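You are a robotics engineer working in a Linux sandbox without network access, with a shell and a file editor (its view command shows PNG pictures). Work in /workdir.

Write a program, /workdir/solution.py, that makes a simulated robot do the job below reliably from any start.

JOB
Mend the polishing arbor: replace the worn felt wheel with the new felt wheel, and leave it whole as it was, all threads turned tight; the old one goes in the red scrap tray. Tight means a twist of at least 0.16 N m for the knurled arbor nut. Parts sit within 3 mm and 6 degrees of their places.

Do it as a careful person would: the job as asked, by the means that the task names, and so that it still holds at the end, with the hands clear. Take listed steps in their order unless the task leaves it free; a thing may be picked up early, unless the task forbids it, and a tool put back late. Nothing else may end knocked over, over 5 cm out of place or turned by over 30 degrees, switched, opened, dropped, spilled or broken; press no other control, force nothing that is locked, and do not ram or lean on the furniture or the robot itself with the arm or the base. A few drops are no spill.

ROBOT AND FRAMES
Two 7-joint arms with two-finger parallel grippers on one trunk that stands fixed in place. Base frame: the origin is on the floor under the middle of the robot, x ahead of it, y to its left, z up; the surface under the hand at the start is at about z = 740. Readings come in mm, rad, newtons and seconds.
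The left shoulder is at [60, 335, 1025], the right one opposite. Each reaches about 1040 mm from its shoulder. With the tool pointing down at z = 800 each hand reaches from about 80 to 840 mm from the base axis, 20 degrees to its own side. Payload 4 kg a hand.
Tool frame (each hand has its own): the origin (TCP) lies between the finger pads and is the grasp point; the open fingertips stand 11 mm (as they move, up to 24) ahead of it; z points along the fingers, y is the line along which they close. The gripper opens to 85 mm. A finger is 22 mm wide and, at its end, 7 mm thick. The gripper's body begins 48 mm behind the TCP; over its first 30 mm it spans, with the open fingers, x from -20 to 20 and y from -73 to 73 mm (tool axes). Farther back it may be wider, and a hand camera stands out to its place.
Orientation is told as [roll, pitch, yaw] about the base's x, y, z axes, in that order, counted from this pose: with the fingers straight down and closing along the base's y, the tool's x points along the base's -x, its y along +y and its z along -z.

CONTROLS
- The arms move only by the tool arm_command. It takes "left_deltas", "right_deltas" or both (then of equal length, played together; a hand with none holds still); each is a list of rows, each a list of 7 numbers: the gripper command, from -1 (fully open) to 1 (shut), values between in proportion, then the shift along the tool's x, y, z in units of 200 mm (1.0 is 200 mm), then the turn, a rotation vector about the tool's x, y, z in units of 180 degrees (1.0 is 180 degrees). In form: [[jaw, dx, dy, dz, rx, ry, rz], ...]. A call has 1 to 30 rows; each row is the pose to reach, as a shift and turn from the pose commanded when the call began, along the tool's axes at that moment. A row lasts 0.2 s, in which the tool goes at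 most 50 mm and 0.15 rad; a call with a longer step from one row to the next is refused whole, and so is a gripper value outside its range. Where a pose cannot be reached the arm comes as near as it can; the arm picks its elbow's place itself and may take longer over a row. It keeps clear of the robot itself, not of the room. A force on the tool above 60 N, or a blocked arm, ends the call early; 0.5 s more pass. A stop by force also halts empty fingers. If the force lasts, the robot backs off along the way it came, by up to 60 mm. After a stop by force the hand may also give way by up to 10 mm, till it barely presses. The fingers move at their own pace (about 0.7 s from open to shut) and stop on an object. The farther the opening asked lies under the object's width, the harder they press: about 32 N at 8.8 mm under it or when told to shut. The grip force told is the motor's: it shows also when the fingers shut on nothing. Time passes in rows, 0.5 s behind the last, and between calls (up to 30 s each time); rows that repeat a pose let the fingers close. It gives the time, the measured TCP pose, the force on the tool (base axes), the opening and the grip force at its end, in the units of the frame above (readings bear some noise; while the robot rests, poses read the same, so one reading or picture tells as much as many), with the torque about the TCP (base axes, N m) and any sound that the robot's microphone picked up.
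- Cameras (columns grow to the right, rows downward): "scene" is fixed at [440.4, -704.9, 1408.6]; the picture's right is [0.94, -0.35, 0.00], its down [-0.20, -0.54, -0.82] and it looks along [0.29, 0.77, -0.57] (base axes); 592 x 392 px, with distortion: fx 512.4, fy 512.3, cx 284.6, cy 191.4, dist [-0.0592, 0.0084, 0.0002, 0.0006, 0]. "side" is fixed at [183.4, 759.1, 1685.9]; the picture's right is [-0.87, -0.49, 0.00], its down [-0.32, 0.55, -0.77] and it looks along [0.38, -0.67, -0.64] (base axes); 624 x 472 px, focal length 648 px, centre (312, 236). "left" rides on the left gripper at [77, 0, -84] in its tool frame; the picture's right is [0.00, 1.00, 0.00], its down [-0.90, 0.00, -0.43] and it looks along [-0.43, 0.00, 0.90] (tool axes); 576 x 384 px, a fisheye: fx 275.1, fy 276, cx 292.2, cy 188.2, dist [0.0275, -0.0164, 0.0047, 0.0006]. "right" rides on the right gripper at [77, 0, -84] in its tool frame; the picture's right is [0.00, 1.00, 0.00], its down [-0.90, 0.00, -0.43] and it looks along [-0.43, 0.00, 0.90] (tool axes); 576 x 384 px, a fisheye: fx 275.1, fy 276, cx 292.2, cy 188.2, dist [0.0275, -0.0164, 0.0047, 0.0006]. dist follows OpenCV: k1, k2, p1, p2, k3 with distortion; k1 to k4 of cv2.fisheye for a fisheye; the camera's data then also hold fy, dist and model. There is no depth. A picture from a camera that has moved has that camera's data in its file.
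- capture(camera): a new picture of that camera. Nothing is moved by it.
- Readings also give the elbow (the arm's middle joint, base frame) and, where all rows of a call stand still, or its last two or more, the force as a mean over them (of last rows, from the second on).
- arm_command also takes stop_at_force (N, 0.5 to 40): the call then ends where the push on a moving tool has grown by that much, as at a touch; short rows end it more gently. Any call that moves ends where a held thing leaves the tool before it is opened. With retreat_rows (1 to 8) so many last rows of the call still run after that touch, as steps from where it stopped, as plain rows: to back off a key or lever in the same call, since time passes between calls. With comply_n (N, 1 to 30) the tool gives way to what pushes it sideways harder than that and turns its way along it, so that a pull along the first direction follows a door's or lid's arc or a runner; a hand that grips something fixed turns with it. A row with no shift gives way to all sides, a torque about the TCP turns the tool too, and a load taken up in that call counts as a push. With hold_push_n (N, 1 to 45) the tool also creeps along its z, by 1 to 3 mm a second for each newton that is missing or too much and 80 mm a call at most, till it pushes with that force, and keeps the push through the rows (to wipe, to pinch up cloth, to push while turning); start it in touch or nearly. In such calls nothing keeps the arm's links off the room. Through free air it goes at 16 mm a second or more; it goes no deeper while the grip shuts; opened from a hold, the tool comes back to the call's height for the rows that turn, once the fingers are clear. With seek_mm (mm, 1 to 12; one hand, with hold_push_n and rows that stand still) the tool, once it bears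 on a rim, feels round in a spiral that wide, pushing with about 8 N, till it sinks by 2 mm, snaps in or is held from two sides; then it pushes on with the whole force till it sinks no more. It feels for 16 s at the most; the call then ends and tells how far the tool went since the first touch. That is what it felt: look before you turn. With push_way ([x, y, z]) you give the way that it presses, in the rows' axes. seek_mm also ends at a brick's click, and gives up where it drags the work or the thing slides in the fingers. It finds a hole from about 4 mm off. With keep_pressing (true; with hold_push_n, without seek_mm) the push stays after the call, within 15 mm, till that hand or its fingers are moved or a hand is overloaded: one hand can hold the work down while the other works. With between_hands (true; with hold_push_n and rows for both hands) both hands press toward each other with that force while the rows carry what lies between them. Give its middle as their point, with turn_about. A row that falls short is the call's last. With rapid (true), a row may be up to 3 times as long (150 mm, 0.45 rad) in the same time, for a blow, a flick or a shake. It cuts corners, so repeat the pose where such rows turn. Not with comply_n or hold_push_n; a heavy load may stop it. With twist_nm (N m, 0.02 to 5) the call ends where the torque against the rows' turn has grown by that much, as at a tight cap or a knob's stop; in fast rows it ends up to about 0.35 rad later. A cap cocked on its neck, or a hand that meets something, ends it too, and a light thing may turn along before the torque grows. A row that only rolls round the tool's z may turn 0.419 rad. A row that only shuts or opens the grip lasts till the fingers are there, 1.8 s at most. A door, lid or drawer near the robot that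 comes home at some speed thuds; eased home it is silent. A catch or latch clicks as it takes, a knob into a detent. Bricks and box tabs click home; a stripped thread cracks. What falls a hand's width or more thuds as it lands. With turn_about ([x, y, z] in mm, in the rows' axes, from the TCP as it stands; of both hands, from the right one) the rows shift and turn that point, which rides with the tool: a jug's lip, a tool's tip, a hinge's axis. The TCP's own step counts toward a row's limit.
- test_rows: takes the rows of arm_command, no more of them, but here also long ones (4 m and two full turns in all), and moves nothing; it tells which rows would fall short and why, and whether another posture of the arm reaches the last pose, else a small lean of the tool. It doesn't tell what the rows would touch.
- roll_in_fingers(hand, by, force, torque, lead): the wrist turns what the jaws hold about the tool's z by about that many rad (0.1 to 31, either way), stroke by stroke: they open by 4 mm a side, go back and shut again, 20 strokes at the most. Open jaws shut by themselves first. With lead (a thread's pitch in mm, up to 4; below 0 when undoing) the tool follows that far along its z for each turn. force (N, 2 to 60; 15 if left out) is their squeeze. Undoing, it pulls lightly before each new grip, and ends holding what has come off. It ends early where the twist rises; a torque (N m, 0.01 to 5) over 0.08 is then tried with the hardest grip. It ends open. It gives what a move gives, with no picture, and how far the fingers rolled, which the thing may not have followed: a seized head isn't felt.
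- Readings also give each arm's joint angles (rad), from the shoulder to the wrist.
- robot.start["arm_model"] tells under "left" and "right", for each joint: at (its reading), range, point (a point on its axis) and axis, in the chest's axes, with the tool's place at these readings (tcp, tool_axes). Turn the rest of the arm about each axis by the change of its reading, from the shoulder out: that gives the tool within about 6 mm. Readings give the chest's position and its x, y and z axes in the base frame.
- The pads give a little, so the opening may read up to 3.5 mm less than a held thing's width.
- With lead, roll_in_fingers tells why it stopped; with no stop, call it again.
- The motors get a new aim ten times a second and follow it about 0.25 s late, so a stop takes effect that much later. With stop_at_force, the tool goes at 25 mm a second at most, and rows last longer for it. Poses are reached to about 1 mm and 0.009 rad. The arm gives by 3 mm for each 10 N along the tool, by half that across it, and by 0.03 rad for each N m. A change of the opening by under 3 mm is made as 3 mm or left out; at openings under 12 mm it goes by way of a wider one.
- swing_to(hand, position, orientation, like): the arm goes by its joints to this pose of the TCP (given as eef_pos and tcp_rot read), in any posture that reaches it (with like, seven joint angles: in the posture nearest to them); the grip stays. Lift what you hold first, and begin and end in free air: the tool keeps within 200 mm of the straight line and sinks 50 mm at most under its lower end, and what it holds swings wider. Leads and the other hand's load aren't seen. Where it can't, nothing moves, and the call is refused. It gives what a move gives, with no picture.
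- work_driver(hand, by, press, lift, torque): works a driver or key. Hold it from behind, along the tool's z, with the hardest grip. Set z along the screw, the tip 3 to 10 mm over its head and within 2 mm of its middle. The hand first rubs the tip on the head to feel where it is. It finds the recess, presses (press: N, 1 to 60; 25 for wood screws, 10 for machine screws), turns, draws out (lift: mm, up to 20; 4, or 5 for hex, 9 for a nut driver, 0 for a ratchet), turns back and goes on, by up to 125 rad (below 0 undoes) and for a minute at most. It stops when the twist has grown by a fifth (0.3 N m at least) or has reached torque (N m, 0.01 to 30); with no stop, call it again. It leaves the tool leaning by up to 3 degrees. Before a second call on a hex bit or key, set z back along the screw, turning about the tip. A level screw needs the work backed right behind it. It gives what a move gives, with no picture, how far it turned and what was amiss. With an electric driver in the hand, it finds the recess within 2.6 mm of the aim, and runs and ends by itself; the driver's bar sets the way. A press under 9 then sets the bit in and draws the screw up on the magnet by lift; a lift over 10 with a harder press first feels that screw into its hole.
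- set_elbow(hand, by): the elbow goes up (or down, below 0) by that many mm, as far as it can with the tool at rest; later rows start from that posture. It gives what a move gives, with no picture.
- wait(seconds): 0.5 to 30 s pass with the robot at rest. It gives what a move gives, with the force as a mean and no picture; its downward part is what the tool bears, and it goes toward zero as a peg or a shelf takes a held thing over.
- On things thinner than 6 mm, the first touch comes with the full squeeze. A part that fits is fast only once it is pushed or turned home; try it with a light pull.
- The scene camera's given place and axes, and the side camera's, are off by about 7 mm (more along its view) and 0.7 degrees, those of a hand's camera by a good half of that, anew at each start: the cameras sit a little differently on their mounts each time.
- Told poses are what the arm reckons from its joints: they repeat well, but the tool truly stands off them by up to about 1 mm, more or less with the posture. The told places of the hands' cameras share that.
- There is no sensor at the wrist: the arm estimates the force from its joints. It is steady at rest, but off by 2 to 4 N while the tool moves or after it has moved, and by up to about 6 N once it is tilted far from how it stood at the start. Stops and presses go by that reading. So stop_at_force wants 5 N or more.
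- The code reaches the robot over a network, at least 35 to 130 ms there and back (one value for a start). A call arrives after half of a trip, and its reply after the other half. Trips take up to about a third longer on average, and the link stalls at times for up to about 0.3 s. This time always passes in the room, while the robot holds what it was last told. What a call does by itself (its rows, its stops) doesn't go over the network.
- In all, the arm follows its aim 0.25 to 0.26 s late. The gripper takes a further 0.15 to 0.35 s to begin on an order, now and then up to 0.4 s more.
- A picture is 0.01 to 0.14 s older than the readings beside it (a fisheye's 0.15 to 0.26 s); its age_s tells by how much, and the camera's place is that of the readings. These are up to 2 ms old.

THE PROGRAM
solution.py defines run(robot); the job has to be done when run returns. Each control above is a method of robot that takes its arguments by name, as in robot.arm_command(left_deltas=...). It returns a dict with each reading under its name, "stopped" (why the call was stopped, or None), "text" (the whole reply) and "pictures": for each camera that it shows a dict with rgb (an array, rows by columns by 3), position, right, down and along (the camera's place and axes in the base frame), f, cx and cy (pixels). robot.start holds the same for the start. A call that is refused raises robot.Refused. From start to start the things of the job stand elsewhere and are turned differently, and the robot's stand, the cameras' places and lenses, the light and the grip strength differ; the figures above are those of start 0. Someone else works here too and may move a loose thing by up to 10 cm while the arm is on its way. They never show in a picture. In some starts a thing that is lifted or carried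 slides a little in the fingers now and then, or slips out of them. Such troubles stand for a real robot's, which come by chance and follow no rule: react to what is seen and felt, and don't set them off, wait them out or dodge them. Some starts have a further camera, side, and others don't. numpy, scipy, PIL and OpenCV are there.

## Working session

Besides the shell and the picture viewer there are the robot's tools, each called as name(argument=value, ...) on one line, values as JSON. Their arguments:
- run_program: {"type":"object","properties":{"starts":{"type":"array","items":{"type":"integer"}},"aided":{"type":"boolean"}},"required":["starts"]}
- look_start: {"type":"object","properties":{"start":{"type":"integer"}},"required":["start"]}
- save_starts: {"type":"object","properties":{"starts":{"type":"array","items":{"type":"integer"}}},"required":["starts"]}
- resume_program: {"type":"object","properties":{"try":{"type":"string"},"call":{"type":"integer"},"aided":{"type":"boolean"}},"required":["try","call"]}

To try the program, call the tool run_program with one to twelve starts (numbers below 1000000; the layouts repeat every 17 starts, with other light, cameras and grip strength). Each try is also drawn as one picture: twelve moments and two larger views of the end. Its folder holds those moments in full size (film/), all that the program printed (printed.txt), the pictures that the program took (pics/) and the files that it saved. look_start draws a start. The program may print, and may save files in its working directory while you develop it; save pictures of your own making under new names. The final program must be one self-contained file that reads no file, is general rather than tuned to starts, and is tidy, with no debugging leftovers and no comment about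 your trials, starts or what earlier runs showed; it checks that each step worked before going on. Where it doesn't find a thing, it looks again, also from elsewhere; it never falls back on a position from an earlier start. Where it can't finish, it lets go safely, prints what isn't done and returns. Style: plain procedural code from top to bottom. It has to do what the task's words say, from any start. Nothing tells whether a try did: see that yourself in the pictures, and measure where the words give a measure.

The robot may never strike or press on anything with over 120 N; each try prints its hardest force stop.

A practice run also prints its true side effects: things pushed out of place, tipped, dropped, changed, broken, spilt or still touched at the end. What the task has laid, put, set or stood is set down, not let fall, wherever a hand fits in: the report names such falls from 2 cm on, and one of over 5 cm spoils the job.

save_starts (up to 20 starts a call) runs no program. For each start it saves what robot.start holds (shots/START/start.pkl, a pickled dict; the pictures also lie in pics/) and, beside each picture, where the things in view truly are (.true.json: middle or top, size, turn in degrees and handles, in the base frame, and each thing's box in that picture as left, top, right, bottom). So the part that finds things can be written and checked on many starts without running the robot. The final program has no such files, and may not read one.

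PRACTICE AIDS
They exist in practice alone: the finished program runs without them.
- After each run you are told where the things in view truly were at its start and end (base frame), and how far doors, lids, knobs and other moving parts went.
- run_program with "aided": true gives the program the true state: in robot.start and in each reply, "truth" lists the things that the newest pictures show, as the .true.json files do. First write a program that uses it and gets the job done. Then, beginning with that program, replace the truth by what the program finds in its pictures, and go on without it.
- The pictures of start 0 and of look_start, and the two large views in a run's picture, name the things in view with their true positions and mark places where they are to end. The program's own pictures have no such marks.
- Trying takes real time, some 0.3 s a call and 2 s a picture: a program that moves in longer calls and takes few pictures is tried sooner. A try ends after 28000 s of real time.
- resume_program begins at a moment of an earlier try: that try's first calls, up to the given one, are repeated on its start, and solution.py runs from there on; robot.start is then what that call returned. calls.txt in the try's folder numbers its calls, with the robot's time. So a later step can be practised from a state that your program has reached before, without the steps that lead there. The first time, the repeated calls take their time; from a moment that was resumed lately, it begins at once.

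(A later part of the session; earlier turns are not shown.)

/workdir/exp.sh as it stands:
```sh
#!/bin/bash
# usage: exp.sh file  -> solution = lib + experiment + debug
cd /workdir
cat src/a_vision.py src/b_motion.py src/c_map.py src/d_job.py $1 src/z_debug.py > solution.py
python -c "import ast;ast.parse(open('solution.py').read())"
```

run_program(starts=[27,34,35,36,37,38,39,40,41,42,43,44])

```text
start 27: the program ran to its end; ended at 1034 s after 388 calls; force stops 0; side effects: none; picture: runs/015_start27/film.png
truly, at the start (base frame, mm): sisal wheel middle [700.0, -100.0, 806.0], turned -90.0 degrees; new felt wheel middle [642.0, -220.0, 747.0], turned -133.0 degrees; cotton wheel middle [700.0, -100.0, 854.0], turned -90.0 degrees; arbor flange middle [700.0, -100.0, 865.0], turned -90.0 degrees; knurled arbor nut middle [700.0, -100.0, 879.0], turned -90.0 degrees; worn felt wheel middle [700.0, -100.0, 830.0], turned -90.0 degrees; red scrap tray top [740.0, 150.0, 744.0], turned -90.0 degrees; steel test ball middle [580.0, 291.0, 752.0], turned -63.0 degrees; odds tin middle [580.0, 291.0, 749.0], turned -63.0 degrees
truly, at the end (base frame, mm): arbor flange middle [700.0, -100.0, 794.0], turned -90.0 degrees; sisal wheel middle [700.0, -100.0, 806.0], turned -90.0 degrees; arbor spacer middle [700.0, -100.0, 818.0], turned -90.0 degrees; new felt wheel middle [700.0, -100.0, 830.0], turned -132.0 degrees; arbor spacer middle [700.0, -100.0, 842.0], turned -91.0 degrees; cotton wheel middle [700.0, -100.0, 854.0], turned -91.0 degrees; arbor flange middle [700.0, -100.0, 865.0], turned -90.0 degrees; knurled arbor nut middle [700.0, -100.0, 879.0], turned -13.0 degrees; worn felt wheel middle [739.0, 150.0, 751.0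], turned -90.0 degrees; red scrap tray top [740.0, 150.0, 744.0], turned -90.0 degrees; steel test ball middle [580.0, 291.0, 752.0], turned -63.0 degrees; odds tin middle [580.0, 291.0, 749.0], turned -63.0 degrees
The arbor is mended and the worn wheel is in the scrap tray.

start 34: the program ran to its end; ended at 1046 s after 388 calls; force stops 0; side effects: none; picture: runs/015_start34/film.png
truly, at the start (base frame, mm): sisal wheel middle [700.0, -100.0, 806.0], turned -90.0 degrees; new felt wheel middle [775.0, -41.0, 747.0], turned 0.0 degrees; cotton wheel middle [700.0, -100.0, 854.0], turned -90.0 degrees; arbor flange middle [700.0, -100.0, 865.0], turned -90.0 degrees; knurled arbor nut middle [700.0, -100.0, 879.0], turned -90.0 degrees; worn felt wheel middle [700.0, -100.0, 830.0], turned -90.0 degrees; red scrap tray top [740.0, 150.0, 744.0], turned -90.0 degrees; steel test ball middle [566.0, 155.0, 752.0], turned -116.0 degrees; odds tin middle [566.0, 155.0, 749.0], turned -116.0 degrees; scrap tray middle [740.0, 150.0, 755.0], turned -90.0 degrees
truly, at the end (base frame, mm): arbor flange middle [700.0, -100.0, 794.0], turned -90.0 degrees; sisal wheel middle [700.0, -100.0, 806.0], turned -90.0 degrees; arbor spacer middle [700.0, -100.0, 818.0], turned -90.0 degrees; new felt wheel middle [700.0, -100.0, 830.0], turned 0.0 degrees; arbor spacer middle [700.0, -100.0, 842.0], turned -90.0 degrees; cotton wheel middle [700.0, -100.0, 854.0], turned -90.0 degrees; arbor flange middle [700.0, -100.0, 865.0], turned -105.0 degrees; knurled arbor nut middle [700.0, -100.0, 879.0], turned -13.0 degrees; worn felt wheel middle [737.0, 150.0, 751.0], turned -90.0 degrees; red scrap tray top [740.0, 150.0, 744.0], turned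 -90.0 degrees; steel test ball middle [566.0, 155.0, 752.0], turned -116.0 degrees; odds tin middle [566.0, 155.0, 749.0], turned -116.0 degrees
The arbor is mended and the worn wheel is in the scrap tray.

start 35: the program ran to its end; ended at 981 s after 353 calls; force stops 0; side effects: none; picture: runs/015_start35/film.png
truly, at the start (base frame, mm): arbor flange middle [600.0, -100.0, 794.0], turned -90.0 degrees; sisal wheel middle [600.0, -100.0, 806.0], turned -90.0 degrees; new felt wheel middle [459.0, -137.0, 747.0], turned 71.0 degrees; cotton wheel middle [600.0, -100.0, 854.0], turned -90.0 degrees; arbor flange middle [600.0, -100.0, 865.0], turned -90.0 degrees; knurled arbor nut middle [600.0, -100.0, 879.0], turned -90.0 degrees; worn felt wheel middle [600.0, -100.0, 830.0], turned -90.0 degrees; red scrap tray top [640.0, 150.0, 744.0], turned -90.0 degrees; steel test ball middle [492.0, 242.0, 752.0], turned -91.0 degrees; odds tin middle [492.0, 242.0, 749.0], turned -91.0 degrees; scrap tray middle [640.0, 150.0, 755.0], turned -90.0 degrees
truly, at the end (base frame, mm): arbor flange middle [600.0, -100.0, 794.0], turned -90.0 degrees; sisal wheel middle [600.0, -100.0, 806.0], turned -90.0 degrees; arbor spacer middle [600.0, -100.0, 818.0], turned -90.0 degrees; new felt wheel middle [600.0, -100.0, 830.0], turned 72.0 degrees; arbor spacer middle [600.0, -100.0, 842.0], turned -91.0 degrees; cotton wheel middle [600.0, -100.0, 854.0], turned -90.0 degrees; arbor flange middle [600.0, -100.0, 865.0], turned -86.0 degrees; knurled arbor nut middle [600.0, -100.0, 879.0], turned 1.0 degrees; worn felt wheel middle [640.0, 150.0, 751.0], turned -83.0 degrees; red scrap tray top [640.0, 150.0, 744.0], turned -90.0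 degrees; steel test ball middle [492.0, 242.0, 752.0], turned -91.0 degrees; odds tin middle [492.0, 242.0, 749.0], turned -91.0 degrees
The arbor is mended and the worn wheel is in the scrap tray.

start 36: the program ran to its end; ended at 1007 s after 364 calls; force stops 0; side effects: none; picture: runs/015_start36/film.png
truly, at the start (base frame, mm): sisal wheel middle [650.0, -100.0, 806.0], turned -90.0 degrees; new felt wheel middle [536.0, -154.0, 747.0], turned 120.0 degrees; cotton wheel middle [650.0, -100.0, 854.0], turned -90.0 degrees; arbor flange middle [650.0, -100.0, 865.0], turned -90.0 degrees; knurled arbor nut middle [650.0, -100.0, 879.0], turned -90.0 degrees; worn felt wheel middle [650.0, -100.0, 830.0], turned -90.0 degrees; red scrap tray top [690.0, 150.0, 744.0], turned -90.0 degrees; scrap tray middle [690.0, 150.0, 755.0], turned -90.0 degrees
truly, at the end (base frame, mm): arbor flange middle [650.0, -100.0, 794.0], turned -90.0 degrees; sisal wheel middle [650.0, -100.0, 806.0], turned -90.0 degrees; arbor spacer middle [650.0, -100.0, 818.0], turned -90.0 degrees; new felt wheel middle [650.0, -100.0, 830.0], turned 120.0 degrees; arbor spacer middle [650.0, -100.0, 842.0], turned -90.0 degrees; cotton wheel middle [650.0, -100.0, 854.0], turned -91.0 degrees; arbor flange middle [650.0, -100.0, 865.0], turned -91.0 degrees; knurled arbor nut middle [650.0, -100.0, 879.0], turned -13.0 degrees; worn felt wheel middle [687.0, 151.0, 751.0], turned -90.0 degrees; red scrap tray top [690.0, 150.0, 744.0], turned -90.0 degrees
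The arbor is mended and the worn wheel is in the scrap tray.

start 37: the program ran to its end; ended at 1051 s after 389 calls; force stops 0; side effects: none; picture: runs/015_start37/film.png
truly, at the start (base frame, mm): sisal wheel middle [700.0, -100.0, 806.0], turned -90.0 degrees; new felt wheel middle [786.0, -7.0, 747.0], turned -69.0 degrees; cotton wheel middle [700.0, -100.0, 854.0], turned -90.0 degrees; arbor flange middle [700.0, -100.0, 865.0], turned -90.0 degrees; knurled arbor nut middle [700.0, -100.0, 879.0], turned -90.0 degrees; worn felt wheel middle [700.0, -100.0, 830.0], turned -90.0 degrees; red scrap tray top [740.0, 150.0, 744.0], turned -90.0 degrees
truly, at the end (base frame, mm): arbor flange middle [700.0, -100.0, 794.0], turned -90.0 degrees; sisal wheel middle [700.0, -100.0, 806.0], turned -90.0 degrees; arbor spacer middle [700.0, -100.0, 818.0], turned -90.0 degrees; new felt wheel middle [700.0, -100.0, 830.0], turned -69.0 degrees; arbor spacer middle [700.0, -100.0, 842.0], turned -90.0 degrees; cotton wheel middle [700.0, -100.0, 854.0], turned -90.0 degrees; arbor flange middle [700.0, -100.0, 865.0], turned -90.0 degrees; knurled arbor nut middle [700.0, -100.0, 879.0], turned -1.0 degrees; worn felt wheel middle [738.0, 149.0, 751.0], turned -89.0 degrees; red scrap tray top [740.0, 150.0, 744.0], turned -90.0 degrees; steel test ball middle [599.0, 316.0, 752.0], turned -120.0 degrees; odds tin middle [599.0, 316.0, 749.0], turned -120.0 degrees
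The arbor is mended and the worn wheel is in the scrap tray.

start 38: the program ran to its end; ended at 1070 s after 390 calls; force stops 0; side effects: none; picture: runs/015_start38/film.png
truly, at the start (base frame, mm): sisal wheel middle [650.0, -150.0, 806.0], turned -90.0 degrees; new felt wheel middle [659.0, -331.0, 747.0], turned 150.0 degrees; cotton wheel middle [650.0, -150.0, 854.0], turned -90.0 degrees; arbor flange middle [650.0, -150.0, 865.0], turned -90.0 degrees; knurled arbor nut middle [650.0, -150.0, 879.0], turned -90.0 degrees; worn felt wheel middle [650.0, -150.0, 830.0], turned -90.0 degrees; red scrap tray top [690.0, 100.0, 744.0], turned -90.0 degrees; steel test ball middle [532.0, 160.0, 752.0], turned -71.0 degrees; odds tin middle [532.0, 160.0, 749.0], turned -71.0 degrees; scrap tray middle [690.0, 100.0, 755.0], turned -90.0 degrees
truly, at the end (base frame, mm): arbor flange middle [650.0, -150.0, 794.0], turned -90.0 degrees; sisal wheel middle [650.0, -150.0, 806.0], turned -90.0 degrees; arbor spacer middle [650.0, -150.0, 818.0], turned -90.0 degrees; new felt wheel middle [650.0, -150.0, 830.0], turned 164.0 degrees; arbor spacer middle [650.0, -150.0, 842.0], turned -90.0 degrees; cotton wheel middle [650.0, -150.0, 854.0], turned -90.0 degrees; arbor flange middle [650.0, -150.0, 865.0], turned -89.0 degrees; knurled arbor nut middle [650.0, -150.0, 879.0], turned -12.0 degrees; worn felt wheel middle [690.0, 98.0, 751.0], turned -90.0 degrees; red scrap tray top [690.0, 100.0, 744.0], turned -90.0 degrees; steel test ball middle [532.0, 160.0, 752.0], turned -71.0 degrees; odds tin middle [532.0, 160.0, 749.0], turned -71.0 degrees
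The arbor is mended and the worn wheel is in the scrap tray.

start 39: the program ran to its end; ended at 1000 s after 363 calls; force stops 0; side effects: none; picture: runs/015_start39/film.png
truly, at the start (base frame, mm): sisal wheel middle [550.0, 0.0, 806.0], turned -90.0 degrees; new felt wheel middle [428.0, -193.0, 747.0], turned 44.0 degrees; cotton wheel middle [550.0, 0.0, 854.0], turned -90.0 degrees; arbor flange middle [550.0, 0.0, 865.0], turned -90.0 degrees; knurled arbor nut middle [550.0, 0.0, 879.0], turned -90.0 degrees; worn felt wheel middle [550.0, 0.0, 830.0], turned -90.0 degrees; red scrap tray top [590.0, 250.0, 744.0], turned -90.0 degrees; scrap tray middle [590.0, 250.0, 755.0], turned -90.0 degrees
truly, at the end (base frame, mm): arbor flange middle [550.0, 0.0, 794.0], turned -90.0 degrees; sisal wheel middle [550.0, 0.0, 806.0], turned -90.0 degrees; arbor spacer middle [550.0, 0.0, 818.0], turned -90.0 degrees; new felt wheel middle [550.0, 0.0, 830.0], turned 45.0 degrees; arbor spacer middle [550.0, 0.0, 842.0], turned -90.0 degrees; cotton wheel middle [550.0, 0.0, 854.0], turned -99.0 degrees; arbor flange middle [550.0, 0.0, 865.0], turned -90.0 degrees; knurled arbor nut middle [550.0, 0.0, 879.0], turned 0.0 degrees; worn felt wheel middle [588.0, 250.0, 751.0], turned -85.0 degrees; red scrap tray top [590.0, 250.0, 744.0], turned -90.0 degrees; scrap tray middle [590.0, 250.0, 755.0], turned -90.0 degrees; steel test ball middle [634.0, 378.0, 752.0], turned -102.0 degrees; odds tin middle [634.0, 378.0, 749.0], turned -102.0 degrees
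The arbor is mended and the worn wheel is in the scrap tray.

start 40: the program ran to its end; ended at 975 s after 348 calls; force stops 0; side effects: none; picture: runs/015_start40/film.png
truly, at the start (base frame, mm): sisal wheel middle [650.0, -150.0, 806.0], turned -90.0 degrees; new felt wheel middle [616.0, -353.0, 747.0], turned 32.0 degrees; cotton wheel middle [650.0, -150.0, 854.0], turned -90.0 degrees; arbor flange middle [650.0, -150.0, 865.0], turned -90.0 degrees; knurled arbor nut middle [650.0, -150.0, 879.0], turned -90.0 degrees; worn felt wheel middle [650.0, -150.0, 830.0], turned -90.0 degrees; red scrap tray top [690.0, 100.0, 744.0], turned -90.0 degrees; steel test ball middle [574.0, 235.0, 752.0], turned -63.0 degrees; odds tin middle [574.0, 235.0, 749.0], turned -63.0 degrees; scrap tray middle [690.0, 100.0, 755.0], turned -90.0 degrees
truly, at the end (base frame, mm): arbor flange middle [650.0, -150.0, 794.0], turned -90.0 degrees; sisal wheel middle [650.0, -150.0, 806.0], turned -90.0 degrees; arbor spacer middle [650.0, -150.0, 818.0], turned -90.0 degrees; new felt wheel middle [650.0, -150.0, 830.0], turned 32.0 degrees; arbor spacer middle [650.0, -150.0, 842.0], turned -89.0 degrees; cotton wheel middle [650.0, -150.0, 854.0], turned -90.0 degrees; arbor flange middle [650.0, -150.0, 865.0], turned -90.0 degrees; knurled arbor nut middle [650.0, -150.0, 879.0], turned 0.0 degrees; worn felt wheel middle [687.0, 99.0, 751.0], turned -90.0 degrees; red scrap tray top [690.0, 100.0, 744.0], turned -90.0 degrees; steel test ball middle [574.0, 235.0, 752.0], turned -63.0 degrees; odds tin middle [574.0, 235.0, 749.0], turned -63.0 degrees
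The arbor is mended and the worn wheel is in the scrap tray.

start 41: the program ran to its end; ended at 1013 s after 358 calls; force stops 0; side effects: none; picture: runs/015_start41/film.png
truly, at the start (base frame, mm): sisal wheel middle [700.0, -100.0, 806.0], turned -90.0 degrees; new felt wheel middle [600.0, -270.0, 747.0], turned 0.0 degrees; cotton wheel middle [700.0, -100.0, 854.0], turned -90.0 degrees; arbor flange middle [700.0, -100.0, 865.0], turned -90.0 degrees; knurled arbor nut middle [700.0, -100.0, 879.0], turned -90.0 degrees; worn felt wheel middle [700.0, -100.0, 830.0], turned -90.0 degrees; red scrap tray top [740.0, 150.0, 744.0], turned -90.0 degrees
truly, at the end (base frame, mm): arbor flange middle [700.0, -100.0, 794.0], turned -90.0 degrees; sisal wheel middle [700.0, -100.0, 806.0], turned -90.0 degrees; arbor spacer middle [700.0, -100.0, 818.0], turned -90.0 degrees; new felt wheel middle [700.0, -100.0, 830.0], turned 0.0 degrees; arbor spacer middle [700.0, -100.0, 842.0], turned -90.0 degrees; cotton wheel middle [700.0, -100.0, 854.0], turned -90.0 degrees; arbor flange middle [700.0, -100.0, 865.0], turned -90.0 degrees; knurled arbor nut middle [700.0, -100.0, 879.0], turned -13.0 degrees; worn felt wheel middle [738.0, 149.0, 751.0], turned -80.0 degrees; red scrap tray top [740.0, 150.0, 744.0], turned -90.0 degrees
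The arbor is mended and the worn wheel is in the scrap tray.

start 42: the program ran to its end; ended at 1026 s after 363 calls; force stops 0; side effects: none; picture: runs/015_start42/film.png
truly, at the start (base frame, mm): sisal wheel middle [700.0, -150.0, 806.0], turned -90.0 degrees; new felt wheel middle [573.0, -196.0, 747.0], turned 67.0 degrees; cotton wheel middle [700.0, -150.0, 854.0], turned -90.0 degrees; arbor flange middle [700.0, -150.0, 865.0], turned -90.0 degrees; knurled arbor nut middle [700.0, -150.0, 879.0], turned -90.0 degrees; worn felt wheel middle [700.0, -150.0, 830.0], turned -90.0 degrees; red scrap tray top [740.0, 100.0, 744.0], turned -90.0 degrees
truly, at the end (base frame, mm): arbor flange middle [700.0, -150.0, 794.0], turned -90.0 degrees; sisal wheel middle [700.0, -150.0, 806.0], turned -90.0 degrees; arbor spacer middle [700.0, -150.0, 818.0], turned -90.0 degrees; new felt wheel middle [700.0, -150.0, 830.0], turned 68.0 degrees; arbor spacer middle [700.0, -150.0, 842.0], turned -89.0 degrees; cotton wheel middle [700.0, -150.0, 854.0], turned -89.0 degrees; arbor flange middle [700.0, -150.0, 865.0], turned -86.0 degrees; knurled arbor nut middle [700.0, -150.0, 879.0], turned -13.0 degrees; worn felt wheel middle [736.0, 100.0, 751.0], turned -90.0 degrees; red scrap tray top [740.0, 100.0, 744.0], turned -90.0 degrees; steel test ball middle [581.0, 252.0, 752.0], turned -78.0 degrees; odds tin middle [581.0, 252.0, 749.0], turned -78.0 degrees
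The arbor is mended and the worn wheel is in the scrap tray.

start 43: the program ran to its end; ended at 1003 s after 359 calls; force stops 0; side effects: none; picture: runs/015_start43/film.png
truly, at the start (base frame, mm): sisal wheel middle [650.0, -100.0, 806.0], turned -90.0 degrees; new felt wheel middle [523.0, -76.0, 747.0], turned -158.0 degrees; cotton wheel middle [650.0, -100.0, 854.0], turned -90.0 degrees; arbor flange middle [650.0, -100.0, 865.0], turned -90.0 degrees; knurled arbor nut middle [650.0, -100.0, 879.0], turned -90.0 degrees; worn felt wheel middle [650.0, -100.0, 830.0], turned -90.0 degrees; red scrap tray top [690.0, 150.0, 744.0], turned -90.0 degrees
truly, at the end (base frame, mm): arbor flange middle [650.0, -100.0, 794.0], turned -90.0 degrees; sisal wheel middle [650.0, -100.0, 806.0], turned -90.0 degrees; arbor spacer middle [650.0, -100.0, 818.0], turned -90.0 degrees; new felt wheel middle [650.0, -100.0, 830.0], turned -152.0 degrees; arbor spacer middle [650.0, -100.0, 842.0], turned -90.0 degrees; cotton wheel middle [650.0, -100.0, 854.0], turned -90.0 degrees; arbor flange middle [650.0, -100.0, 865.0], turned -83.0 degrees; knurled arbor nut middle [650.0, -100.0, 879.0], turned -13.0 degrees; worn felt wheel middle [689.0, 149.0, 751.0], turned -86.0 degrees; red scrap tray top [690.0, 150.0, 744.0], turned -90.0 degrees; steel test ball middle [524.0, 260.0, 752.0], turned -76.0 degrees; odds tin middle [524.0, 260.0, 749.0], turned -76.0 degrees
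The arbor is mended and the worn wheel is in the scrap tray.

start 44: the program ran to its end; ended at 1024 s after 357 calls; force stops 0; side effects: none; picture: runs/015_start44/film.png
truly, at the start (base frame, mm): sisal wheel middle [700.0, -100.0, 806.0], turned -90.0 degrees; new felt wheel middle [642.0, -220.0, 747.0], turned -133.0 degrees; cotton wheel middle [700.0, -100.0, 854.0], turned -90.0 degrees; arbor flange middle [700.0, -100.0, 865.0], turned -90.0 degrees; knurled arbor nut middle [700.0, -100.0, 879.0], turned -90.0 degrees; worn felt wheel middle [700.0, -100.0, 830.0], turned -90.0 degrees; red scrap tray top [740.0, 150.0, 744.0], turned -90.0 degrees
truly, at the end (base frame, mm): arbor flange middle [700.0, -100.0, 794.0], turned -90.0 degrees; sisal wheel middle [700.0, -100.0, 806.0], turned -90.0 degrees; arbor spacer middle [700.0, -100.0, 818.0], turned -90.0 degrees; new felt wheel middle [700.0, -100.0, 830.0], turned -131.0 degrees; arbor spacer middle [700.0, -100.0, 842.0], turned -90.0 degrees; cotton wheel middle [700.0, -100.0, 854.0], turned -90.0 degrees; arbor flange middle [700.0, -100.0, 865.0], turned -91.0 degrees; knurled arbor nut middle [700.0, -100.0, 879.0], turned -2.0 degrees; worn felt wheel middle [740.0, 150.0, 751.0], turned -90.0 degrees; red scrap tray top [740.0, 150.0, 744.0], turned -90.0 degrees; steel test ball middle [580.0, 291.0, 752.0], turned -63.0 degrees; odds tin middle [580.0, 291.0, 749.0], turned -63.0 degrees
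The arbor is mended and the worn wheel is in the scrap tray.
```

```bash
cd /workdir; python summ.py 015 | cut -c1-700; cp -r src old/src_015; ./exp.sh e2.py
```

```text
015_start27 |rem:nut rrrrrrr |rem:flange |rem:cotton |rem:spacer |rem:worn |scr:left p p |fit:new p grip(right,[0.0, 0.0, -0.75]) h-0.83 |fit:spacer p over_spindle=F p h-0.73 |fit:cotton p h-0.63 |fit:flange p h-1.23 |fit:nut p h8.17 rrrrrrr !#368 TORQUE fingers rolled: 0.017! h-0.83 |tig: real 1216 s 
     twist n=3 [0.07, 0.35, 0.46] The arbor is mended and the worn wheel is in the scrap tray.
015_start34 |rem:nut rrrrrrr |rem:flange |rem:cotton |rem:spacer |rem:worn |scr:left p p |fit:new p grip(right,[0.0, -0.25, -0.0]) h0.07 |fit:spacer p h0.07 |fit:cotton p h0.07 |fit:flange p ?spot:pick_up p h-0.23 |fit:nut p h8.97 rrrrrrr !#345 TORQUE fingers rolled: 0.017! h-0.23 |tig: real 1260 s 
     twist n=26 [0.17, 0.3, 0.42, 0.47] The arbor is mended and the worn wheel is in the scrap tray.
015_start35 ?spot:find_part |rem:nut rrrrrrr |rem:flange |rem:cotton |rem:spacer |rem:worn |scr:left p p |fit:new p h0.27 |fit:spacer p h0.37 |fit:cotton p h0.17 |fit:flange p h-0.13 |fit:nut p h9.27 rrrrrrr !#333 TORQUE fingers rolled: 0.035! h0.17 |tig: real 1128 s 
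     twist n=3 [0.18, 0.33, 0.35] The arbor is mended and the worn wheel is in the scrap tray.
015_start36 |rem:nut rrrrrrr |rem:flange |rem:cotton |rem:spacer |rem:worn |scr:left p p |fit:new p h-0.23 |fit:spacer p load=([-0.32, 0.05, 0.0],14.49) h-0.33 |fit:cotton p h-0.13 |fit:flange p grip=F p h-0.23 |fit:nut p h8.77 rrrrrrr !#342 TORQUE fingers rolled: 0.017! h-0.43 |tig: real 1202 s 
     twist n=4 [0.03, 0.24, 0.39, 0.48] The arbor is mended and the worn wheel is in the scrap tray.
015_start37 |rem:nut rrrrrrr |rem:flange |rem:cotton |rem:spacer |rem:worn |scr:left p p |fit:new p grip(right,[0.0, 0.35, -2.4]) ?spot:measure_load noref load=([0.22, 0.26, 0.0],27.24) over_spindle=F p h1.17 |fit:spacer p h1.17 |fit:cotton p h1.27 |fit:flange p load=([-0.48, 0.01, 0.0],19.33) h0.87 |fit:nut p h10.07 rrrrrrr !#361 TORQUE fingers rolled: 0.017! h0.87 |tig: real 1152 s 
     twist n=10 [0.27, 0.3, 0.34, 0.39] The arbor is mended and the worn wheel is in the scrap tray.
015_start38 |rem:nut rrrrrrr |rem:flange |rem:cotton |rem:spacer |rem:worn |scr:left p p |fit:new p !#207 4 (right hand): the held thing left the tool; the commanded! p h1.27 |fit:spacer p h1.37 |fit:cotton p h1.37 |fit:flange p h1.27 |fit:nut p h10.07 rrrrrrr !#349 TORQUE fingers rolled: 0.017! h1.17 |tig: real 1173 s 
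     twist n=24 [0.24, 0.26, 0.33, 0.38] The arbor is mended and the worn wheel is in the scrap tray.
015_start39 |rem:nut rrrrrrr |rem:flange |rem:cotton |rem:spacer |rem:worn |scr:left p p |fit:new p h-0.13 |fit:spacer p h0.17 |fit:cotton p h0.07 |fit:flange p h-0.13 |fit:nut p h9.07 rrrrrrr !#334 TORQUE fingers rolled: 0.262! h-0.23 |tig: real 1151 s 
     twist n=11 [0.37, 0.24, 0.36, 0.36] The arbor is mended and the worn wheel is in the scrap tray.
015_start40 |rem:nut rrrrrrr |rem:flange |rem:cotton |rem:spacer |rem:worn |scr:left p p |fit:new p h-0.33 |fit:spacer p h-0.33 |fit:cotton p h-0.23 |fit:flange p h-0.63 |fit:nut p h8.57 rrrrrrr !#326 TORQUE fingers rolled: 0.017! h-0.33 |tig: real 1093 s 
     twist n=3 [0.15, 0.4, 0.43] The arbor is mended and the worn wheel is in the scrap tray.
015_start41 |rem:nut rrrrrrr |rem:flange |rem:cotton |rem:spacer |rem:worn |scr:left p p ?spot:pick_up p |fit:new p h0.57 |fit:spacer p h0.57 |fit:cotton p h0.77 |fit:flange p h0.27 |fit:nut p h9.67 rrrrrrr !#335 TORQUE fingers rolled: 0.017! h0.77 |tig: real 1145 s 
     twist n=4 [0.02, 0.28, 0.51, 0.48] The arbor is mended and the worn wheel is in the scrap tray.
015_start42 |rem:nut rrrrrrr |rem:flange |rem:cotton |rem:spacer |rem:worn |scr:left p p |fit:new p h-0.03 |fit:spacer p h0.07 |fit:cotton p h-0.23 |fit:flange p !#264 4 (right hand): the held thing left the tool; the commanded! <#264 thud> over_spindle=F p h-0.23 |fit:nut p h8.77 rrrrrrr !#342 TORQUE fingers rolled: 0.017! h-0.13 |tig: real 1243 s 
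     twist n=4 [0.01, 0.26, 0.33, 0.33] The arbor is mended and the worn wheel is in the scrap tray.
015_start43 |rem:nut rrrrrrr |rem:flange |rem:cotton |rem:spacer |rem:worn |scr:left p p |fit:new p ?spot:pick_up p h-0.33 |fit:spacer p load=([-0.37, 0.05, 0.0],14.48) h-0.33 |fit:cotton p h-0.13 |fit:flange p load=([-0.41, 0.02, 0.0],19.19) h-0.33 |fit:nut p h8.77 rrrrrrr !#338 TORQUE fingers rolled: 0.017! h-0.33 |tig: real 1214 s 
     twist n=4 [0.03, 0.25, 0.39, 0.36] The arbor is mended and the worn wheel is in the scrap tray.
015_start44 |rem:nut rrrrrrr |rem:flange |rem:cotton |rem:spacer |rem:worn |scr:left p p |fit:new p grip(right,[0.0, 0.0, -0.75]) ?spot:pick_up p grip(right,[0.0, 0.0, -0.75]) h-0.33 |fit:spacer p h-0.43 |fit:cotton p h-0.13 |fit:flange p h-0.63 |fit:nut p h8.67 rrrrrrr !#327 TORQUE fingers rolled: 0.035! h-0.33 |tig: real 1160 s 
     twist n=13 [0.19, 0.28, 0.4, 0.43] The arbor is mended and the worn wheel is in the scrap tray.
```

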